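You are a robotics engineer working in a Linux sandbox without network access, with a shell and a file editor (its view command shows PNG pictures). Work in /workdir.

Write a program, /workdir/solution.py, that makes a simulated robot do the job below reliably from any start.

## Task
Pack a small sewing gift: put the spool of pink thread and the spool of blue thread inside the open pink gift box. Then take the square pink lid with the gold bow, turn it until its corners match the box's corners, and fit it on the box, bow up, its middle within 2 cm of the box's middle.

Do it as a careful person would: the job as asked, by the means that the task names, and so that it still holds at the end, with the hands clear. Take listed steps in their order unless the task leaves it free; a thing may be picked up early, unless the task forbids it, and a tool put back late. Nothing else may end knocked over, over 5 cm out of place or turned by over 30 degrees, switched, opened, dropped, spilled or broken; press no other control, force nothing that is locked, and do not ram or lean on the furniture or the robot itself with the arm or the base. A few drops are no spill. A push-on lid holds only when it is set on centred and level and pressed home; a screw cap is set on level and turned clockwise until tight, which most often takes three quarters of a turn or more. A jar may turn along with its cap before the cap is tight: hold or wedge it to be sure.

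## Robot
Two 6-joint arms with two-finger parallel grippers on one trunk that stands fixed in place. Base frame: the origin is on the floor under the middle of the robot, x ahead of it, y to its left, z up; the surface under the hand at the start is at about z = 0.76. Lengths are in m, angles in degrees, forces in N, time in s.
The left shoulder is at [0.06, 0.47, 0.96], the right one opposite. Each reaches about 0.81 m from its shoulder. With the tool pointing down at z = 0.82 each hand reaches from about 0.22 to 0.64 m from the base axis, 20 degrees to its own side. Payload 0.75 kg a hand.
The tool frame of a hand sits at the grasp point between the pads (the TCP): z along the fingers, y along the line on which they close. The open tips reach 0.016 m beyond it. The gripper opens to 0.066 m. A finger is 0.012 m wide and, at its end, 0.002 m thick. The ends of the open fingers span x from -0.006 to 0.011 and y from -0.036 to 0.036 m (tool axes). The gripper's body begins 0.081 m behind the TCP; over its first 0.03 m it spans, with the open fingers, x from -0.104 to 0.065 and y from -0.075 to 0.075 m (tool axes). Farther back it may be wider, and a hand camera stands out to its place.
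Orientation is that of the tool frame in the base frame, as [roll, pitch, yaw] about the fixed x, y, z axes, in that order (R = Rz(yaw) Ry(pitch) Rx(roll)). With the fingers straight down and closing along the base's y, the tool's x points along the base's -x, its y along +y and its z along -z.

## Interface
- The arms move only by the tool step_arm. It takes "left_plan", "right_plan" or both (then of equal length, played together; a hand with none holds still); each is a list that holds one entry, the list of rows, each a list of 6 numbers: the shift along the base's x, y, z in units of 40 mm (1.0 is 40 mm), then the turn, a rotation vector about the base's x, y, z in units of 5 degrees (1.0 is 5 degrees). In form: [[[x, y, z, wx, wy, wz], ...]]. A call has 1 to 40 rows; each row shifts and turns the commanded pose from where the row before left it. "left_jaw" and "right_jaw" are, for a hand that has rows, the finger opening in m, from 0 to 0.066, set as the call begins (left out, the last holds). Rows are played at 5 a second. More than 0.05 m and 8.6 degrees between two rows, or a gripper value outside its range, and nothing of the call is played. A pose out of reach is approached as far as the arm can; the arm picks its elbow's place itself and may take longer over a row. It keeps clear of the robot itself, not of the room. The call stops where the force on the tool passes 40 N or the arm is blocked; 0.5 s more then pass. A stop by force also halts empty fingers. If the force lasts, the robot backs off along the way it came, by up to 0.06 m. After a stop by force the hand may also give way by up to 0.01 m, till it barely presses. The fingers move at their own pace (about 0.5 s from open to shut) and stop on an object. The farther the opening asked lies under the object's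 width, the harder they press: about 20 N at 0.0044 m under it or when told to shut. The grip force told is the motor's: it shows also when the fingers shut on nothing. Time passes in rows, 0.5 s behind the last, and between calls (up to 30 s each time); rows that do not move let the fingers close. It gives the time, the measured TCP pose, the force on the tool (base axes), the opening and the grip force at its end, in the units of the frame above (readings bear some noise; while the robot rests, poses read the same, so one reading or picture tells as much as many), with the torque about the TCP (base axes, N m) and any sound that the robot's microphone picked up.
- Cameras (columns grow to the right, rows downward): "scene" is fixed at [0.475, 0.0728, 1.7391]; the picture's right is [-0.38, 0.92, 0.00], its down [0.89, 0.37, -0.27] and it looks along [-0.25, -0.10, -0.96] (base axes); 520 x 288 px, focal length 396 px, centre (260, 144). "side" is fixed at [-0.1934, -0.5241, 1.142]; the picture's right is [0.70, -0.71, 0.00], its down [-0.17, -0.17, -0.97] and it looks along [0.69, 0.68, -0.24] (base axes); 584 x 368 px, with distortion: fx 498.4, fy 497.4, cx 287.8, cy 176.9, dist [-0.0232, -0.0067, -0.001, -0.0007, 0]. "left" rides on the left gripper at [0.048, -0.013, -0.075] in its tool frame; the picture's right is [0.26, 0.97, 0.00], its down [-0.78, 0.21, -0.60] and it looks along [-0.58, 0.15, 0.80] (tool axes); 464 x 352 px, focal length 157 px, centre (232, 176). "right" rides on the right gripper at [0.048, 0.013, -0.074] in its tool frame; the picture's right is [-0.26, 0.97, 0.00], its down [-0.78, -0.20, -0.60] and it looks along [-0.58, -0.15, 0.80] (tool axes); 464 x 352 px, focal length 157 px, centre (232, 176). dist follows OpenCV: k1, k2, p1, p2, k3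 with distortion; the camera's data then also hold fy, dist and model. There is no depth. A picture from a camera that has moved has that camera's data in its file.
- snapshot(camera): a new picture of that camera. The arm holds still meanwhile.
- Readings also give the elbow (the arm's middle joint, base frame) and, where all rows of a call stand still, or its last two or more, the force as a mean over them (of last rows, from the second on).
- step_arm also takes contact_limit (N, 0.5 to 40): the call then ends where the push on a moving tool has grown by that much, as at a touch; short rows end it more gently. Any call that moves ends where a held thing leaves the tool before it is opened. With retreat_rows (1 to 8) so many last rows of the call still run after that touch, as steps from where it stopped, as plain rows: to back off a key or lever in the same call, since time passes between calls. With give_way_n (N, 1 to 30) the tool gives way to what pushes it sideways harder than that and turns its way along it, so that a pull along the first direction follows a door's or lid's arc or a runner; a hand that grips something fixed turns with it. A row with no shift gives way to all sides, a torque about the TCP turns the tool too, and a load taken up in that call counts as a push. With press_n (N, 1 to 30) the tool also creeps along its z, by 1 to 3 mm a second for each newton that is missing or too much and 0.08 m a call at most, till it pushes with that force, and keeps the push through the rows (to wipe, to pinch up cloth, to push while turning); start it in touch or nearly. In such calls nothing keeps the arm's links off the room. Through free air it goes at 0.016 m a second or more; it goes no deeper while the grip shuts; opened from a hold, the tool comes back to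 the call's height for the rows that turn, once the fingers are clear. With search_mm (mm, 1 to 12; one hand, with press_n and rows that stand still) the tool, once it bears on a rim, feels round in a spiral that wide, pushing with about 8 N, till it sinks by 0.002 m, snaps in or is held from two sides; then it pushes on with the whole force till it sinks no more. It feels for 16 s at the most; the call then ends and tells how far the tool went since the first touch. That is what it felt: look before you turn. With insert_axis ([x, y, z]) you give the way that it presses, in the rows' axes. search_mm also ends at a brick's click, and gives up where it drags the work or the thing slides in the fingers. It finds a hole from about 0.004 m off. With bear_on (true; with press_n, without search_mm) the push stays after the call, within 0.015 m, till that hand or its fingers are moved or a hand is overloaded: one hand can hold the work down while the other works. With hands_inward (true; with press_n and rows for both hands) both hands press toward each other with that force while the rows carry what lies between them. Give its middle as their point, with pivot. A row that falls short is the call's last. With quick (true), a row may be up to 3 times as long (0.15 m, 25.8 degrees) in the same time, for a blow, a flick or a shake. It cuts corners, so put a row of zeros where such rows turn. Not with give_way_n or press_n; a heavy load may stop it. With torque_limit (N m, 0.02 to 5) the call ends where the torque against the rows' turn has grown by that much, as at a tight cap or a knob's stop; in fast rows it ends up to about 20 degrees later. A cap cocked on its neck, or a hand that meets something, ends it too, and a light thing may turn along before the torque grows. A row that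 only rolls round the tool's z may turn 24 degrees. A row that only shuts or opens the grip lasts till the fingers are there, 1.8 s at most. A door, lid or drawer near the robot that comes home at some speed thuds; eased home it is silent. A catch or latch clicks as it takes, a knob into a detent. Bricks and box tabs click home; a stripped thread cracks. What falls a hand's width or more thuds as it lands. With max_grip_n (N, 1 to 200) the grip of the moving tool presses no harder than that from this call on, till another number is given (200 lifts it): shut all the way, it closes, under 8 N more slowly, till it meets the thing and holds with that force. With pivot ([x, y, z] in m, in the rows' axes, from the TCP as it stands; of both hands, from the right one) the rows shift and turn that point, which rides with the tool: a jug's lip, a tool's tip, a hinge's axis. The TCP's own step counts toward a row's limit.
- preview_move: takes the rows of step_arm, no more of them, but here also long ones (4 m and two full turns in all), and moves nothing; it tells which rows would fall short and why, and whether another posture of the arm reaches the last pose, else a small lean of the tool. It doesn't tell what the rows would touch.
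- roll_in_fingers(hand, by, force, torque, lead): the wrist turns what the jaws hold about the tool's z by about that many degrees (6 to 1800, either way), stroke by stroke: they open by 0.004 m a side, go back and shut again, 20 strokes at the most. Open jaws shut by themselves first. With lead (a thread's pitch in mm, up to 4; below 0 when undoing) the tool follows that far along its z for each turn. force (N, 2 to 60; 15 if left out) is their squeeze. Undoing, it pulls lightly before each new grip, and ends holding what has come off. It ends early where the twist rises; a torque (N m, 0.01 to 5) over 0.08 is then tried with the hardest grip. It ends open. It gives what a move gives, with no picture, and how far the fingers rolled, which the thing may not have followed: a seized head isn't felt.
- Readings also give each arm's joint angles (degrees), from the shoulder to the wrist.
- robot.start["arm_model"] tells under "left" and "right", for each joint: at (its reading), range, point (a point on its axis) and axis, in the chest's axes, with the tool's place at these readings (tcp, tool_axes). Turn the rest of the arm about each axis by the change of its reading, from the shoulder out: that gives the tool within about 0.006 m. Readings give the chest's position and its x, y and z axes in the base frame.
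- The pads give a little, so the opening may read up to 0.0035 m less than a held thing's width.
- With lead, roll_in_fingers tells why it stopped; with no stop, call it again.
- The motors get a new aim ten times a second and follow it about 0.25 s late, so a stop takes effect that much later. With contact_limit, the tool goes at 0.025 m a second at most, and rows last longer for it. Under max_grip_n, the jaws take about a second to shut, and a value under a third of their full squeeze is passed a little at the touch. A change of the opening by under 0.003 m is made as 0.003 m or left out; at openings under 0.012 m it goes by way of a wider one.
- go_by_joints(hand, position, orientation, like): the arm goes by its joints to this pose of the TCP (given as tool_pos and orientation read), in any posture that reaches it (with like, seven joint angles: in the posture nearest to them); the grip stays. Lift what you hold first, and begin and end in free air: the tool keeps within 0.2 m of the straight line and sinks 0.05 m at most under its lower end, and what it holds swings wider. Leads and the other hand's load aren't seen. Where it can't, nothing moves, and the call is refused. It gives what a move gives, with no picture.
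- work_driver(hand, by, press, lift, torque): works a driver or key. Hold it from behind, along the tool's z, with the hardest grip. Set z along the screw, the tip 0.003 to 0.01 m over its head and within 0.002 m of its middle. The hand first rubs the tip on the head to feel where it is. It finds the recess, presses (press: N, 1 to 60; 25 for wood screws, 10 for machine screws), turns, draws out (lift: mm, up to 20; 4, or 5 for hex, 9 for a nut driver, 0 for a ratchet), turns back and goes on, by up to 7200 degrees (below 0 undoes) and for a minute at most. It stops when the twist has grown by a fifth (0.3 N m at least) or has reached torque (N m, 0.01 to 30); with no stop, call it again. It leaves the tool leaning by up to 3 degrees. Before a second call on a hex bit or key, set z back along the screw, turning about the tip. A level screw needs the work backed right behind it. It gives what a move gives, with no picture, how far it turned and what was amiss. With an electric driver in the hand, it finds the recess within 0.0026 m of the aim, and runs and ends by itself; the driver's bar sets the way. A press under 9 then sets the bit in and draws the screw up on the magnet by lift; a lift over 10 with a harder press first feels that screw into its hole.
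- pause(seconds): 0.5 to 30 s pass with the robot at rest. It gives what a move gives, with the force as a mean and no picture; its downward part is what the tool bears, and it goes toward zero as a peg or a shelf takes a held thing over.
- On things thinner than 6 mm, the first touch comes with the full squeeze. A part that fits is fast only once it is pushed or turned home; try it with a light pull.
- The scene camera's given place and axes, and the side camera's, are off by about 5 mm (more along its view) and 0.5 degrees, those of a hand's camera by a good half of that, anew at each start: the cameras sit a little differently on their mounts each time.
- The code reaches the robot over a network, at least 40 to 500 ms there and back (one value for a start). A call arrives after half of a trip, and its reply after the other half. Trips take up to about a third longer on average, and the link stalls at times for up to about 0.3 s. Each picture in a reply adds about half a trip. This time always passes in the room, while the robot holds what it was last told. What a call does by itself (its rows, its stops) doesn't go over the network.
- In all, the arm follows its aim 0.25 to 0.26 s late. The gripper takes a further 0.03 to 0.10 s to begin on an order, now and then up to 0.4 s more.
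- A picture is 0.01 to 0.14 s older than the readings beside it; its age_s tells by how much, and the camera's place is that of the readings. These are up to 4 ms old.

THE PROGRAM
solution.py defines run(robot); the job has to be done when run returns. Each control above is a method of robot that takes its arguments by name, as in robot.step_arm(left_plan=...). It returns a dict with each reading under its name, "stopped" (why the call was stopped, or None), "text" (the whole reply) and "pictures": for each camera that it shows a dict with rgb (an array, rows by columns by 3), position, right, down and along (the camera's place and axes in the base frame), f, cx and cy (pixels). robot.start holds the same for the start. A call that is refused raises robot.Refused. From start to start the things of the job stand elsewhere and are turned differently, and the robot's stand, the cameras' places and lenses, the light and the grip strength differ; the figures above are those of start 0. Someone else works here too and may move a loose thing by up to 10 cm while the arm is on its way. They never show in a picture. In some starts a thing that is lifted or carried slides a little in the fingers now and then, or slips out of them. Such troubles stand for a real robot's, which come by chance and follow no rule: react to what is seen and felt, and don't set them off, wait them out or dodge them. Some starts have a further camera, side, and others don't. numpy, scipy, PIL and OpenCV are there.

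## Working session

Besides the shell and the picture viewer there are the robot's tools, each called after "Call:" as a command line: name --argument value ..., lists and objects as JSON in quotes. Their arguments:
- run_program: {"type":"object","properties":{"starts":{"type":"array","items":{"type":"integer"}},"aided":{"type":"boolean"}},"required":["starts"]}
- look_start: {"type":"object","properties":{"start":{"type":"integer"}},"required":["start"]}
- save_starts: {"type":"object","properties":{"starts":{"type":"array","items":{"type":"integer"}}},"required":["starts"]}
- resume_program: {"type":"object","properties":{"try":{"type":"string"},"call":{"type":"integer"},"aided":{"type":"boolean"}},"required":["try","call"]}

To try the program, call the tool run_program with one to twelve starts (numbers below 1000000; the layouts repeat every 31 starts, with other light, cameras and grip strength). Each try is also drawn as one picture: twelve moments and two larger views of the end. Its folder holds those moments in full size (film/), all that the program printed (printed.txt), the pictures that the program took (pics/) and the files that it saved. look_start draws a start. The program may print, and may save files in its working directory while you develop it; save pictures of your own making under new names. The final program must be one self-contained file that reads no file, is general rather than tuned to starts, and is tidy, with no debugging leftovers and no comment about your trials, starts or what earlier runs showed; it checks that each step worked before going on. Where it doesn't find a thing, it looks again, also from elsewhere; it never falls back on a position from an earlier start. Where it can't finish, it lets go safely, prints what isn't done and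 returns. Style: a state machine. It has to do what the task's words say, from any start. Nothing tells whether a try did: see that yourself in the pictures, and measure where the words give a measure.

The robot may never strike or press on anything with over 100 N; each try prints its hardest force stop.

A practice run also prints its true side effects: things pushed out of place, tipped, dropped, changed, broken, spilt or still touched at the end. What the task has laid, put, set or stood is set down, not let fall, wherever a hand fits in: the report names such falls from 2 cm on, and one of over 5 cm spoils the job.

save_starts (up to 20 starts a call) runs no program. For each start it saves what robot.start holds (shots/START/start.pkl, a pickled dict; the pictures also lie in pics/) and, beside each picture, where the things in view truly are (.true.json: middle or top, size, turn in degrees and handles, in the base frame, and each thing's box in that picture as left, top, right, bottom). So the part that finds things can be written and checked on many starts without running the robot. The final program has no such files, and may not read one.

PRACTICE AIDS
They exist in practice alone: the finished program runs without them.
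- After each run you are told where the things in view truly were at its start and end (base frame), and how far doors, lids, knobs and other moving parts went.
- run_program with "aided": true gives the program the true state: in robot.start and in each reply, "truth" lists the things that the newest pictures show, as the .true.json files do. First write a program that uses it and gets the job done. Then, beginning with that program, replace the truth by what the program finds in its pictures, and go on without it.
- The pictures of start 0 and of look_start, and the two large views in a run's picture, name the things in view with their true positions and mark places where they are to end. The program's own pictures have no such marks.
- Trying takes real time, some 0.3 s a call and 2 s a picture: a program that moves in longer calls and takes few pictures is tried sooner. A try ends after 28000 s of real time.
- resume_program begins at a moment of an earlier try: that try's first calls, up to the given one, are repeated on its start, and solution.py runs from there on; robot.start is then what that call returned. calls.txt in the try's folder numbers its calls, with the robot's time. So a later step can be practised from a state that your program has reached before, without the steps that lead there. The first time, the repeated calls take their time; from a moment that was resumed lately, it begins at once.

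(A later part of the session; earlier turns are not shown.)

View /workdir/runs/017_start114/film.png

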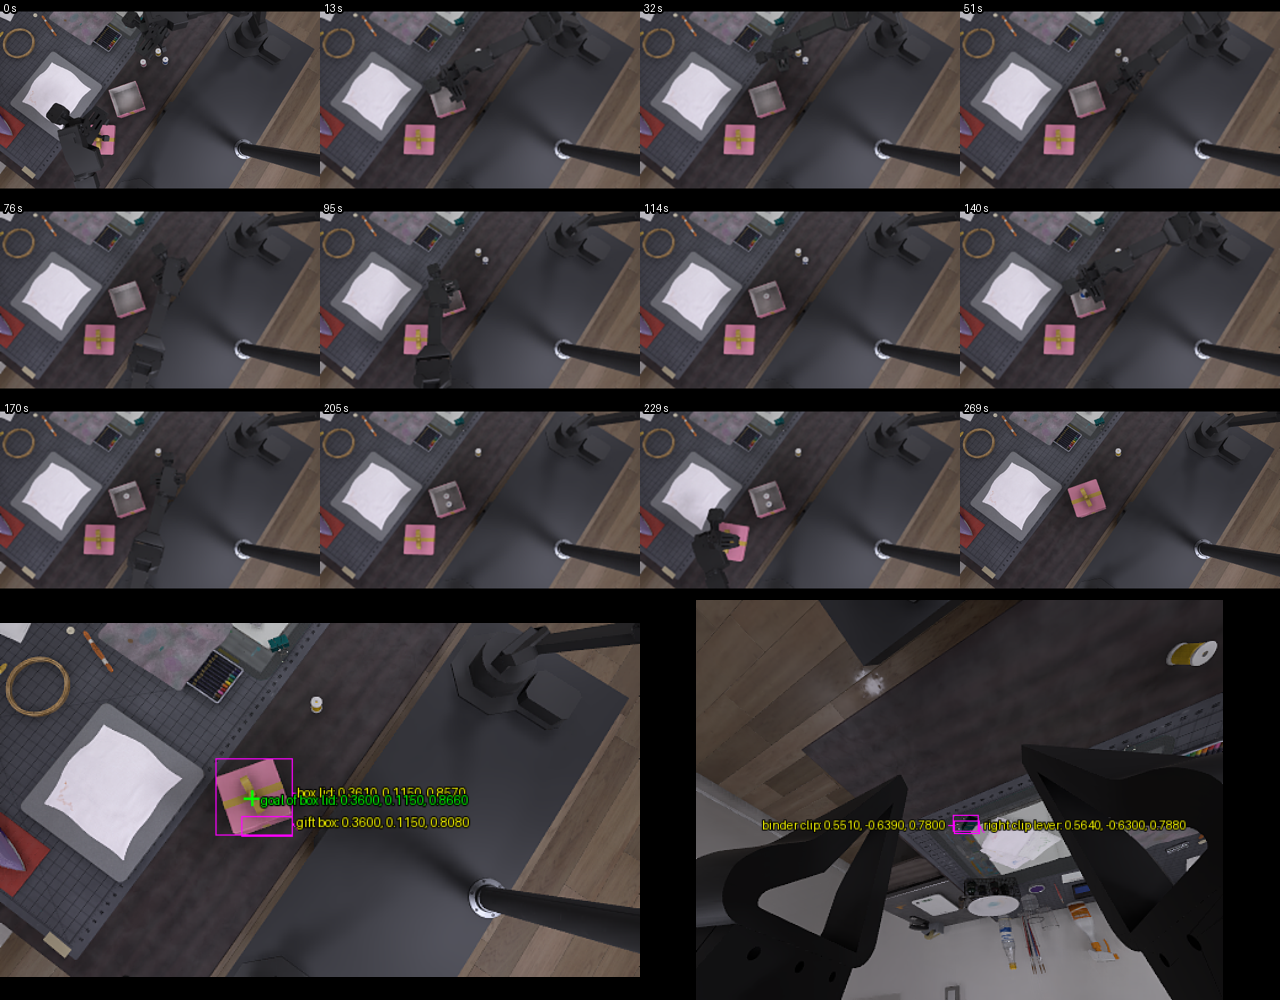

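Call:
run_program --starts '[124,125,126,127,128,129,130,4711,52003,90817,333331,777001]'

```text
start 124: the program ran to its end; ended at 242 s after 136 calls; force stops 0; side effects: none; picture: runs/018_start124/film.png
truly, at the start (base frame, m): thread spool middle [0.375, -0.077, 0.781], turned -67.0 degrees; gift box top [0.402, 0.047, 0.764], turned -5.0 degrees; thread spool middle [0.459, -0.153, 0.781], turned -172.0 degrees; box lid middle [0.332, 0.215, 0.786], turned -5.0 degrees; gift box middle [0.402, 0.047, 0.808], turned -5.0 degrees; thread spool middle [0.416, -0.27, 0.781], turned -90.0 degrees; left clip lever middle [0.562, -0.352, 0.788], turned to -1.4 degrees (shut -29.0, open 20.0); binder clip middle [0.549, -0.344, 0.78], turned -123.0 degrees; ink pencil middle [0.687, -0.138, 0.768], turned -90.0 degrees; ink pencil middle [0.69, -0.149, 0.768], turned -90.0 degrees; ink pencil middle [0.688, -0.159, 0.768], turned -90.0 degrees; ink pencil middle [0.687, -0.17, 0.768], turned -90.0 degrees; ink pencil middle [0.69, -0.18, 0.768], turned -90.0 degrees; orange stitched napkin middle [0.679, 0.197, 0.775], its own corners [[0.542, 0.321, 0.775], [0.55, 0.078, 0.775], [0.799, 0.082, 0.776], [0.791, 0.325, 0.775]], 100% lying open; ink pencil middle [0.688, -0.191, 0.768], turned -90.0 degrees
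truly, at the end (base frame, m): thread spool middle [0.434, 0.04, 0.785], turned -16.0 degrees; thread spool middle [0.383, 0.042, 0.785], turned -78.0 degrees; box lid middle [0.405, 0.041, 0.857], turned -4.0 degrees; gift box middle [0.405, 0.042, 0.808], turned -4.0 degrees; thread spool middle [0.416, -0.27, 0.781], turned -90.0 degrees; left clip lever middle [0.562, -0.352, 0.788], turned to -1.4 degrees (shut -29.0, open 20.0); binder clip middle [0.549, -0.344, 0.78], turned -123.0 degrees
truly, parts that move: left clip lever turns from -29 (shut) to 20 (open) degrees: -1.4 at the start, -1.4 to -1.4 on the way, -1.4 at the end
Done: both spools are in the box and the lid is on.

start 125: the program ran to its end; ended at 250 s after 136 calls; force stops 0; side effects: none; picture: runs/018_start125/film.png
truly, at the start (base frame, m): thread spool middle [0.346, -0.077, 0.781], turned -131.0 degrees; gift box top [0.387, 0.13, 0.764], turned 154.0 degrees; thread spool middle [0.322, -0.154, 0.781], turned 2.0 degrees; box lid middle [0.369, 0.44, 0.786], turned 38.0 degrees; gift box middle [0.387, 0.13, 0.808], turned 154.0 degrees; thread spool middle [0.345, -0.237, 0.781], turned -90.0 degrees; left clip lever middle [0.562, -0.252, 0.788], turned to -1.4 degrees (shut -29.0, open 20.0); binder clip middle [0.549, -0.244, 0.78], turned -123.0 degrees
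truly, at the end (base frame, m): thread spool middle [0.372, 0.133, 0.785], turned -101.0 degrees; thread spool middle [0.407, 0.114, 0.785], turned 82.0 degrees; box lid middle [0.389, 0.125, 0.857], turned -25.0 degrees; gift box middle [0.389, 0.126, 0.808], turned 154.0 degrees; thread spool middle [0.345, -0.237, 0.781], turned -90.0 degrees; right clip lever middle [0.564, -0.63, 0.788], turned to -1.3 degrees (shut -29.0, open 20.0); binder clip middle [0.551, -0.639, 0.78], turned -52.0 degrees
truly, parts that move: left clip lever turns from -29 (shut) to 20 (open) degrees: -1.4 at the start, -1.4 to -1.4 on the way, -1.4 at the end; right clip lever turns from -29 (shut) to 20 (open) degrees: -1.3 at the start, -1.3 to -1.3 on the way, -1.3 at the end; napkin box lid turns from 0 (shut) to 150 (open) degrees: -0 at the start, -0 to -0 on the way, -0 at the end
Done: both spools are in the box and the lid is on.

start 126: the program ran to its end; ended at 190 s after 93 calls; force stops 0; side effects: none; picture: runs/018_start126/film.png
truly, at the start (base frame, m): thread spool middle [0.452, 0.012, 0.781], turned 14.0 degrees; gift box top [0.319, 0.066, 0.764], turned 72.0 degrees; thread spool middle [0.283, -0.063, 0.781], turned 67.0 degrees; box lid middle [0.334, 0.252, 0.786], turned -70.0 degrees; gift box middle [0.319, 0.066, 0.808], turned 72.0 degrees; thread spool middle [0.345, -0.189, 0.781], turned -90.0 degrees
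truly, at the end (base frame, m): thread spool middle [0.345, 0.054, 0.785], turned 77.0 degrees; thread spool middle [0.299, 0.071, 0.785], turned 73.0 degrees; box lid middle [0.322, 0.066, 0.857], turned -16.0 degrees; gift box middle [0.321, 0.065, 0.808], turned 73.0 degrees; left clip lever middle [0.562, -0.352, 0.788], turned to -1.4 degrees (shut -29.0, open 20.0); thread spool middle [0.345, -0.189, 0.781], turned -90.0 degrees; binder clip middle [0.549, -0.344, 0.78], turned -123.0 degrees
truly, parts that move: left clip lever turns from -29 (shut) to 20 (open) degrees: -1.4 at the start, -1.4 to -1.4 on the way, -1.4 at the end; right clip lever turns from -29 (shut) to 20 (open) degrees: -1.3 at the start, -1.3 to -1.3 on the way, -1.3 at the end
Done: both spools are in the box and the lid is on.

start 127: the program ran to its end; ended at 159 s after 93 calls; force stops 0; side effects: none; picture: runs/018_start127/film.png
truly, at the start (base frame, m): thread spool middle [0.333, -0.213, 0.781], turned -62.0 degrees; gift box top [0.42, -0.011, 0.765], turned 103.0 degrees; thread spool middle [0.24, -0.083, 0.781], turned -86.0 degrees; box lid middle [0.403, 0.333, 0.786], turned 161.0 degrees; gift box middle [0.419, -0.011, 0.81], turned 103.0 degrees; thread spool middle [0.345, -0.275, 0.781], turned -90.0 degrees; left clip lever middle [0.562, -0.252, 0.788], turned to -1.4 degrees (shut -29.0, open 20.0); binder clip middle [0.549, -0.244, 0.78], turned -123.0 degrees
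truly, at the end (base frame, m): thread spool middle [0.397, -0.018, 0.786], turned -107.0 degrees; thread spool middle [0.447, -0.006, 0.787], turned -155.0 degrees; box lid middle [0.422, -0.013, 0.858], turned 104.0 degrees; gift box middle [0.422, -0.013, 0.81], turned 104.0 degrees; thread spool middle [0.345, -0.275, 0.781], turned -90.0 degrees; right clip lever middle [0.564, -0.63, 0.788], turned to -1.3 degrees (shut -29.0, open 20.0); binder clip middle [0.552, -0.639, 0.78], turned -52.0 degrees
truly, parts that move: left clip lever turns from -29 (shut) to 20 (open) degrees: -1.4 at the start, -1.4 to -1.4 on the way, -1.4 at the end; right clip lever turns from -29 (shut) to 20 (open) degrees: -1.3 at the start, -1.3 to -1.3 on the way, -1.3 at the end; napkin box lid turns from 0 (shut) to 150 (open) degrees: -0 at the start, -0 to -0 on the way, -0 at the end
Done: both spools are in the box and the lid is on.

start 128: the program ran to its end; ended at 216 s after 122 calls; force stops 0; side effects: none; picture: runs/018_start128/film.png
truly, at the start (base frame, m): thread spool middle [0.46, -0.303, 0.781], turned -179.0 degrees; gift box top [0.398, 0.017, 0.764], turned -165.0 degrees; thread spool middle [0.401, -0.133, 0.781], turned -106.0 degrees; box lid middle [0.414, 0.278, 0.786], turned -1.0 degrees; gift box middle [0.398, 0.017, 0.808], turned -165.0 degrees; thread spool middle [0.345, -0.33, 0.781], turned -90.0 degrees; left clip lever middle [0.562, -0.252, 0.788], turned to -1.4 degrees (shut -29.0, open 20.0); binder clip middle [0.549, -0.244, 0.78], turned -123.0 degrees; ink pencil middle [0.687, -0.102, 0.768], turned -90.0 degrees; ink pencil middle [0.687, -0.133, 0.768], turned -90.0 degrees; ink pencil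 middle [0.688, -0.123, 0.768], turned -90.0 degrees; ink pencil middle [0.688, -0.091, 0.768], turned -90.0 degrees; ink pencil middle [0.69, -0.112, 0.768], turned -90.0 degrees; ink pencil middle [0.687, -0.07, 0.768], turned -90.0 degrees; ink pencil middle [0.69, -0.08, 0.768], turned -90.0 degrees; ink pencil middle [0.688, -0.059, 0.768], turned -90.0 degrees
truly, at the end (base frame, m): thread spool middle [0.381, 0.008, 0.785], turned 172.0 degrees; thread spool middle [0.428, 0.02, 0.785], turned -16.0 degrees; box lid middle [0.405, 0.012, 0.857], turned -74.0 degrees; gift box middle [0.404, 0.013, 0.808], turned -164.0 degrees; thread spool middle [0.345, -0.33, 0.781], turned -90.0 degrees; right clip lever middle [0.564, -0.63, 0.788], turned to -1.3 degrees (shut -29.0, open 20.0); binder clip middle [0.552, -0.639, 0.78], turned -52.0 degrees
truly, parts that move: left clip lever turns from -29 (shut) to 20 (open) degrees: -1.4 at the start, -1.4 to -1.4 on the way, -1.4 at the end; right clip lever turns from -29 (shut) to 20 (open) degrees: -1.3 at the start, -1.3 to -1.3 on the way, -1.3 at the end; napkin box lid turns from 0 (shut) to 150 (open) degrees: -0 at the start, -0 to -0 on the way, -0 at the end; journal cover turns from 180 (shut) to 0 (open) degrees: -0 at the start, -0 to -0 on the way, -0 at the end
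Done: both spools are in the box and the lid is on.

start 129: the program ran to its end; ended at 286 s after 157 calls; force stops 0; side effects: none; picture: runs/018_start129/film.png
truly, at the start (base frame, m): thread spool middle [0.455, -0.088, 0.781], turned 30.0 degrees; gift box top [0.362, 0.063, 0.764], turned 71.0 degrees; thread spool middle [0.324, -0.13, 0.781], turned -121.0 degrees; box lid middle [0.292, 0.273, 0.786], turned 145.0 degrees; gift box middle [0.362, 0.063, 0.808], turned 71.0 degrees; thread spool middle [0.345, -0.267, 0.781], turned -90.0 degrees; left clip lever middle [0.562, -0.252, 0.788], turned to -1.4 degrees (shut -29.0, open 20.0); binder clip middle [0.549, -0.244, 0.78], turned -123.0 degrees
truly, at the end (base frame, m): thread spool middle [0.382, 0.054, 0.785], turned 39.0 degrees; thread spool middle [0.344, 0.067, 0.785], turned -98.0 degrees; box lid middle [0.363, 0.058, 0.857], turned 162.0 degrees; gift box middle [0.363, 0.059, 0.808], turned 72.0 degrees; thread spool middle [0.345, -0.267, 0.781], turned -90.0 degrees; right clip lever middle [0.564, -0.63, 0.788], turned to -1.3 degrees (shut -29.0, open 20.0); binder clip middle [0.551, -0.639, 0.78], turned -52.0 degrees
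truly, parts that move: left clip lever turns from -29 (shut) to 20 (open) degrees: -1.4 at the start, -1.4 to -1.4 on the way, -1.4 at the end; napkin box lid turns from 0 (shut) to 150 (open) degrees: -0 at the start, -0 to -0 on the way, -0 at the end; right clip lever turns from -29 (shut) to 20 (open) degrees: -1.3 at the start, -1.3 to -1.3 on the way, -1.3 at the end
A move was cut short: stopped in row 5 (left hand): the held thing left the tool; the commanded pose is now the measured one
Done: both spools are in the box and the lid is on.

start 130: the program ran to its end; ended at 215 s after 114 calls; force stops 0; side effects: none; picture: runs/018_start130/film.png
truly, at the start (base frame, m): thread spool middle [0.406, -0.258, 0.781], turned 165.0 degrees; gift box top [0.368, 0.031, 0.764], turned -51.0 degrees; thread spool middle [0.258, -0.233, 0.781], turned -58.0 degrees; box lid middle [0.283, 0.341, 0.786], turned -89.0 degrees; gift box middle [0.368, 0.031, 0.808], turned -51.0 degrees; thread spool middle [0.345, -0.256, 0.781], turned -90.0 degrees; left clip lever middle [0.562, -0.252, 0.788], turned to -1.4 degrees (shut -29.0, open 20.0); binder clip middle [0.549, -0.244, 0.78], turned -123.0 degrees; ink pencil middle [0.687, -0.133, 0.768], turned -90.0 degrees; ink pencil middle [0.688, -0.123, 0.768], turned -90.0 degrees; ink pencil middle [0.687, -0.102, 0.768], turned -90.0 degrees
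truly, at the end (base frame, m): thread spool middle [0.352, 0.015, 0.785], turned 159.0 degrees; thread spool middle [0.385, 0.043, 0.785], turned -81.0 degrees; box lid middle [0.368, 0.029, 0.857], turned -51.0 degrees; gift box middle [0.368, 0.029, 0.808], turned -52.0 degrees; thread spool middle [0.345, -0.256, 0.781], turned -90.0 degrees; right clip lever middle [0.564, -0.63, 0.788], turned to -1.3 degrees (shut -29.0, open 20.0); binder clip middle [0.552, -0.639, 0.78], turned -52.0 degrees
truly, parts that move: left clip lever turns from -29 (shut) to 20 (open) degrees: -1.4 at the start, -1.4 to -1.4 on the way, -1.4 at the end; right clip lever turns from -29 (shut) to 20 (open) degrees: -1.3 at the start, -1.3 to -1.3 on the way, -1.3 at the end; napkin box lid turns from 0 (shut) to 150 (open) degrees: -0 at the start, -0 to -0 on the way, -0 at the end; journal cover turns from 180 (shut) to 0 (open) degrees: -0 at the start, -0 to -0 on the way, -0 at the end
Done: both spools are in the box and the lid is on.

start 4711: the program ran to its end; ended at 273 s after 161 calls; force stops 0; side effects: none; picture: runs/018_start4711/film.png
truly, at the start (base frame, m): thread spool middle [0.4, -0.094, 0.781], turned -70.0 degrees; gift box top [0.368, 0.049, 0.764], turned 2.0 degrees; thread spool middle [0.252, -0.173, 0.781], turned 63.0 degrees; box lid middle [0.377, 0.285, 0.786], turned 72.0 degrees; gift box middle [0.368, 0.049, 0.808], turned 2.0 degrees; thread spool middle [0.376, -0.27, 0.781], turned -90.0 degrees; orange stitched napkin middle [0.679, 0.197, 0.775], its own corners [[0.542, 0.321, 0.775], [0.55, 0.078, 0.775], [0.799, 0.082, 0.776], [0.791, 0.325, 0.775]], 100% lying open; felt pressing board middle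 [0.675, 0.2, 0.768], turned -90.0 degrees
truly, at the end (base frame, m): thread spool middle [0.372, 0.023, 0.785], turned -69.0 degrees; thread spool middle [0.372, 0.064, 0.785], turned 13.0 degrees; box lid middle [0.371, 0.044, 0.857], turned 92.0 degrees; gift box middle [0.371, 0.045, 0.808], turned 2.0 degrees; thread spool middle [0.376, -0.27, 0.781], turned -90.0 degrees; left clip lever middle [0.562, -0.352, 0.788], turned to -1.4 degrees (shut -29.0, open 20.0); binder clip middle [0.549, -0.344, 0.78], turned -123.0 degrees
truly, parts that move: left clip lever turns from -29 (shut) to 20 (open) degrees: -1.4 at the start, -1.4 to -1.4 on the way, -1.4 at the end
A move was cut short: stopped in row 6 (left hand): the held thing left the tool; the commanded pose is now the measured one
Done: both spools are in the box and the lid is on.

start 52003: the program ran to its end; ended at 206 s after 105 calls; force stops 0; side effects: none; picture: runs/018_start52003/film.png
truly, at the start (base frame, m): thread spool middle [0.47, -0.221, 0.781], turned 18.0 degrees; gift box top [0.408, -0.063, 0.765], turned 40.0 degrees; thread spool middle [0.333, -0.205, 0.781], turned -54.0 degrees; box lid middle [0.35, 0.401, 0.786], turned 20.0 degrees; gift box middle [0.408, -0.063, 0.81], turned 40.0 degrees; thread spool middle [0.345, -0.28, 0.781], turned -90.0 degrees; left clip lever middle [0.562, -0.252, 0.788], turned to -1.4 degrees (shut -29.0, open 20.0); binder clip middle [0.549, -0.244, 0.78], turned -123.0 degrees; napkin box lid middle [0.7, -0.306, 0.808], turned to -0.0 degrees (shut 0.0, open 150.0); ink pencil middle [0.687, -0.133, 0.768], turned -90.0 degrees; red stitched napkin middle [0.704, -0.305, 0.786], its own corners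 [[0.63, -0.26, 0.786], [0.629, -0.264, 0.786], [0.634, -0.263, 0.788], [0.634, -0.26, 0.788]], 27% lying open; clear napkin box middle [0.704, -0.305, 0.795], turned -76.0 degrees; ink pencil middle [0.688, -0.123, 0.768], turned -90.0 degrees; ink pencil middle [0.69, -0.112, 0.768], turned -90.0 degrees; ink pencil middle [0.687, -0.102, 0.768], turned -90.0 degrees
truly, at the end (base frame, m): thread spool middle [0.388, -0.08, 0.786], turned 26.0 degrees; thread spool middle [0.422, -0.052, 0.787], turned -58.0 degrees; box lid middle [0.405, -0.065, 0.858], turned -50.0 degrees; gift box middle [0.406, -0.064, 0.81], turned 40.0 degrees; thread spool middle [0.345, -0.28, 0.781], turned -90.0 degrees; right clip lever middle [0.564, -0.63, 0.788], turned to -1.3 degrees (shut -29.0, open 20.0); binder clip middle [0.552, -0.639, 0.78], turned -52.0 degrees
truly, parts that move: left clip lever turns from -29 (shut) to 20 (open) degrees: -1.4 at the start, -1.4 to -1.4 on the way, -1.4 at the end; napkin box lid turns from 0 (shut) to 150 (open) degrees: -0 at the start, -0 to -0 on the way, -0 at the end; right clip lever turns from -29 (shut) to 20 (open) degrees: -1.3 at the start, -1.3 to -1.3 on the way, -1.3 at the end; journal cover turns from 180 (shut) to 0 (open) degrees: -0 at the start, -0 to -0 on the way, -0 at the end
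Done: both spools are in the box and the lid is on.

start 90817: the program ran to its end; ended at 258 s after 139 calls; force stops 0; side effects: none; picture: runs/018_start90817/film.png
truly, at the start (base frame, m): thread spool middle [0.474, -0.053, 0.781], turned 76.0 degrees; gift box top [0.411, 0.06, 0.764], turned 3.0 degrees; thread spool middle [0.32, -0.151, 0.781], turned -98.0 degrees; box lid middle [0.319, 0.369, 0.786], turned 172.0 degrees; gift box middle [0.411, 0.06, 0.808], turned 3.0 degrees; thread spool middle [0.345, -0.205, 0.781], turned -90.0 degrees; left clip lever middle [0.562, -0.252, 0.788], turned to -1.4 degrees (shut -29.0, open 20.0); binder clip middle [0.549, -0.244, 0.78], turned -123.0 degrees; ink pencil middle [0.687, -0.133, 0.768], turned -90.0 degrees; ink pencil middle [0.687, -0.102, 0.768], turned -90.0 degrees; ink pencil middle [0.688, -0.123, 0.768], turned -90.0 degrees; ink pencil middle [0.688, -0.091, 0.768], turned -90.0 degrees; ink pencil middle [0.69, -0.112, 0.768], turned -90.0 degrees; ink pencil middle [0.687, -0.07, 0.768], turned -90.0 degrees; ink pencil middle [0.69, -0.08, 0.768], turned -90.0 degrees; ink pencil middle [0.688, -0.059, 0.768], turned -90.0 degrees
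truly, at the end (base frame, m): thread spool middle [0.414, 0.077, 0.785], turned 82.0 degrees; thread spool middle [0.419, 0.035, 0.785], turned -125.0 degrees; box lid middle [0.419, 0.056, 0.857], turned 94.0 degrees; gift box middle [0.418, 0.056, 0.808], turned 4.0 degrees; right clip lever middle [0.564, -0.63, 0.788], turned to -1.3 degrees (shut -29.0, open 20.0); thread spool middle [0.345, -0.205, 0.781], turned -90.0 degrees; binder clip middle [0.552, -0.639, 0.78], turned -52.0 degrees
truly, parts that move: left clip lever turns from -29 (shut) to 20 (open) degrees: -1.4 at the start, -1.4 to -1.4 on the way, -1.4 at the end; right clip lever turns from -29 (shut) to 20 (open) degrees: -1.3 at the start, -1.3 to -1.3 on the way, -1.3 at the end
Done: both spools are in the box and the lid is on.

start 333331: the program ran to its end; ended at 254 s after 136 calls; force stops 0; side effects: none; picture: runs/018_start333331/film.png
truly, at the start (base frame, m): thread spool middle [0.448, -0.182, 0.781], turned -144.0 degrees; gift box top [0.395, 0.036, 0.764], turned 4.0 degrees; thread spool middle [0.395, -0.222, 0.781], turned -43.0 degrees; box lid middle [0.285, 0.306, 0.786], turned -102.0 degrees; gift box middle [0.395, 0.036, 0.808], turned 4.0 degrees; thread spool middle [0.345, -0.232, 0.781], turned -90.0 degrees; left clip lever middle [0.562, -0.252, 0.788], turned to -1.4 degrees (shut -29.0, open 20.0); binder clip middle [0.549, -0.244, 0.78], turned -123.0 degrees
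truly, at the end (base frame, m): thread spool middle [0.396, 0.058, 0.785], turned -83.0 degrees; thread spool middle [0.399, 0.017, 0.785], turned 1.0 degrees; box lid middle [0.398, 0.038, 0.857], turned -86.0 degrees; gift box middle [0.398, 0.038, 0.808], turned 4.0 degrees; thread spool middle [0.345, -0.232, 0.781], turned -90.0 degrees; right clip lever middle [0.564, -0.63, 0.788], turned to -1.3 degrees (shut -29.0, open 20.0); binder clip middle [0.552, -0.639, 0.78], turned -52.0 degrees
truly, parts that move: left clip lever turns from -29 (shut) to 20 (open) degrees: -1.4 at the start, -1.4 to -1.4 on the way, -1.4 at the end; napkin box lid turns from 0 (shut) to 150 (open) degrees: -0 at the start, -0 to -0 on the way, -0 at the end; right clip lever turns from -29 (shut) to 20 (open) degrees: -1.3 at the start, -1.3 to -1.3 on the way, -1.3 at the end
Done: both spools are in the box and the lid is on.

start 777001: the program ran to its end; ended at 274 s after 151 calls; force stops 0; side effects: none; picture: runs/018_start777001/film.png
truly, at the start (base frame, m): thread spool middle [0.424, -0.19, 0.781], turned 20.0 degrees; gift box top [0.27, 0.12, 0.764], turned 85.0 degrees; thread spool middle [0.36, -0.065, 0.781], turned -160.0 degrees; box lid middle [0.366, 0.392, 0.786], turned 56.0 degrees; gift box middle [0.27, 0.12, 0.808], turned 85.0 degrees; thread spool middle [0.345, -0.184, 0.781], turned -90.0 degrees
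truly, at the end (base frame, m): thread spool middle [0.274, 0.137, 0.785], turned -19.0 degrees; thread spool middle [0.273, 0.093, 0.785], turned 140.0 degrees; box lid middle [0.271, 0.116, 0.857], turned -95.0 degrees; gift box middle [0.272, 0.117, 0.808], turned 85.0 degrees; left clip lever middle [0.562, -0.352, 0.788], turned to -1.4 degrees (shut -29.0, open 20.0); thread spool middle [0.345, -0.184, 0.781], turned -90.0 degrees; binder clip middle [0.549, -0.344, 0.78], turned -123.0 degrees
truly, parts that move: left clip lever turns from -29 (shut) to 20 (open) degrees: -1.4 at the start, -1.4 to -1.4 on the way, -1.4 at the end
Done: both spools are in the box and the lid is on.
```

```bash
cd /workdir; for d in runs/01[678]_*; do n=$(ls $d/pics/*_scene.png | wc -l); [ $n -ne 3 ] && echo $d scene pics $n $(grep -c "cut short" $d/printed.txt) $(cd $d/pics; ls *_scene.png); done; md5sum solution.py runs/016_start100/solution.py runs/018_start777001/solution.py
python3 - <<'EOF'
import cv2,glob,numpy as np
ims=[]
for d in sorted(glob.glob('/workdir/runs/01[78]_*')):
    im=cv2.imread(d+'/film.png'); c=im[412:590,960:1280].copy(); cv2.putText(c,d.split('start')[-1],(5,170),0,.6,(255,255,255),2); ims.append(c)
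cv2.imwrite('/workdir/v/t.png',np.vstack([np.hstack(ims[i:i+4]) for i in range(0,24,4)]))
rows=[]
for d in sorted(glob.glob('/workdir/runs/01[678]_*')):
    sc=sorted(glob.glob(d+'/pics/*_scene.png'))
    if len(sc)>3:
        row=[]
        for p in (sc[1:]+[None]*4)[:4]:
            c=np.zeros((200,360,3),'u1') if p is None else cv2.resize(cv2.imread(p),(360,200))
            if p: cv2.putText(c,d.split('start')[-1]+' '+p.split('/')[-1][:3],(5,18),0,.55,(0,255,255),2)
            row.append(c)
        rows.append(np.hstack(row))
cv2.imwrite('/workdir/v/u.png',np.vstack(rows))
EOF
```

```text
runs/016_start104 scene pics 4 0 000_scene.png 004_scene.png 049_scene.png 111_scene.png
runs/017_start115 scene pics 4 1 000_scene.png 004_scene.png 107_scene.png 127_scene.png
runs/017_start118 scene pics 4 1 000_scene.png 004_scene.png 108_scene.png 128_scene.png
runs/017_start121 scene pics 4 1 000_scene.png 004_scene.png 076_scene.png 108_scene.png
runs/017_start122 scene pics 4 0 000_scene.png 004_scene.png 022_scene.png 088_scene.png
runs/018_start129 scene pics 4 1 000_scene.png 004_scene.png 129_scene.png 148_scene.png
runs/018_start4711 scene pics 4 1 000_scene.png 004_scene.png 131_scene.png 151_scene.png
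runs/018_start777001 scene pics 4 0 000_scene.png 004_scene.png 088_scene.png 144_scene.png
0ddf1d29334256579eb1ca36e9fc25cd  solution.py
0ddf1d29334256579eb1ca36e9fc25cd  runs/016_start100/solution.py
0ddf1d29334256579eb1ca36e9fc25cd  runs/018_start777001/solution.py
```

View /workdir/v/t.png

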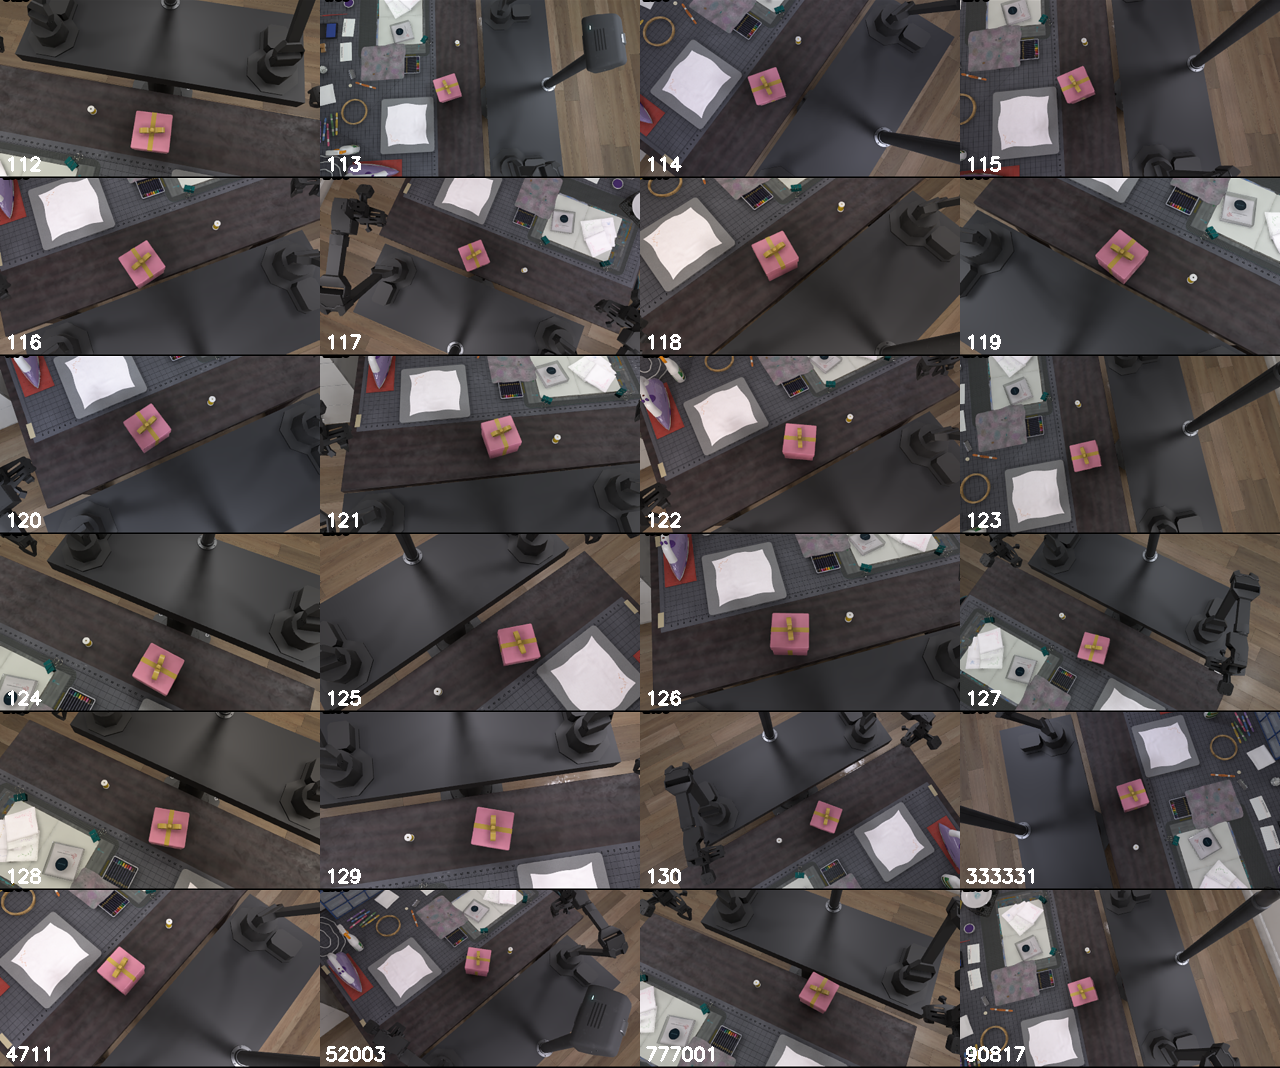

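View /workdir/v/u.png

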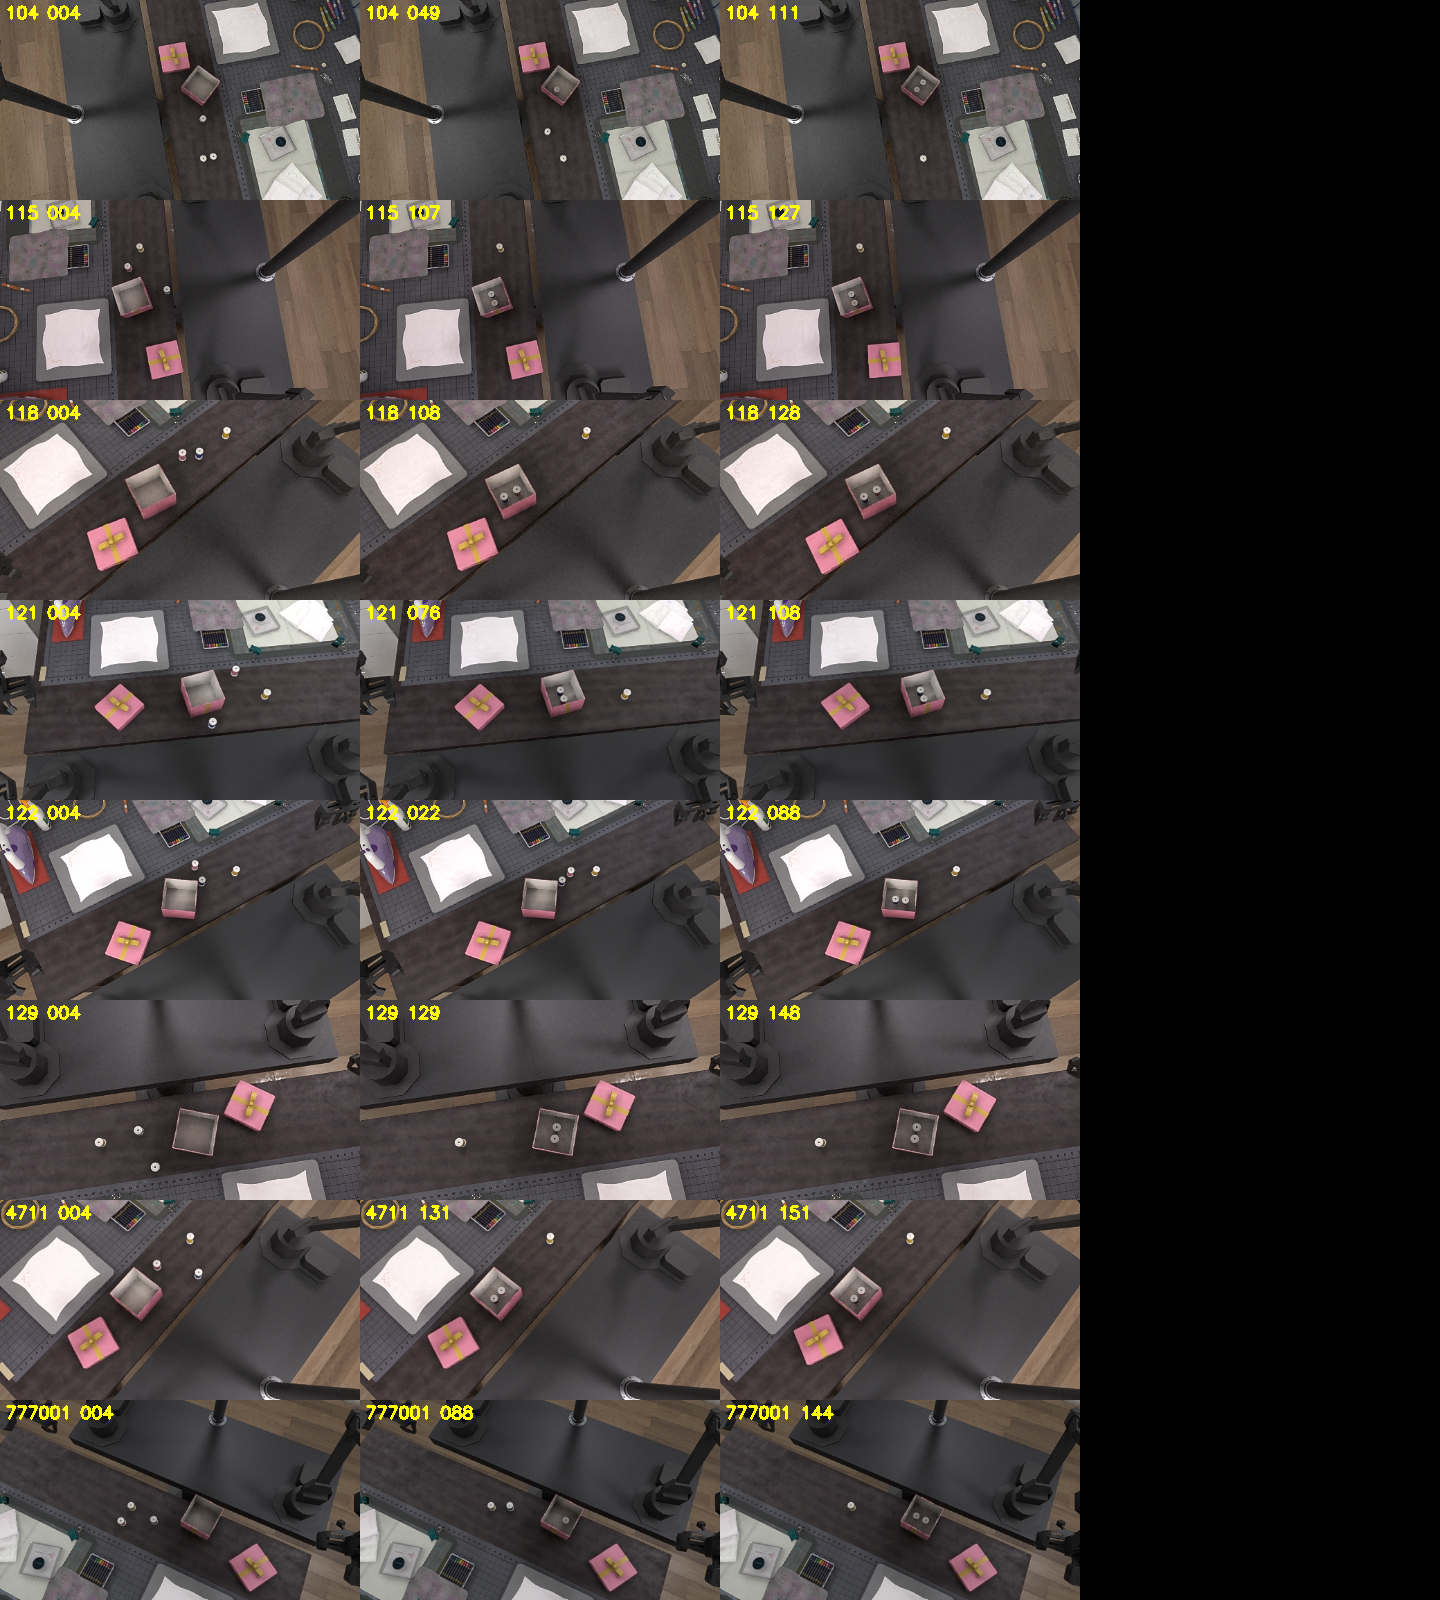

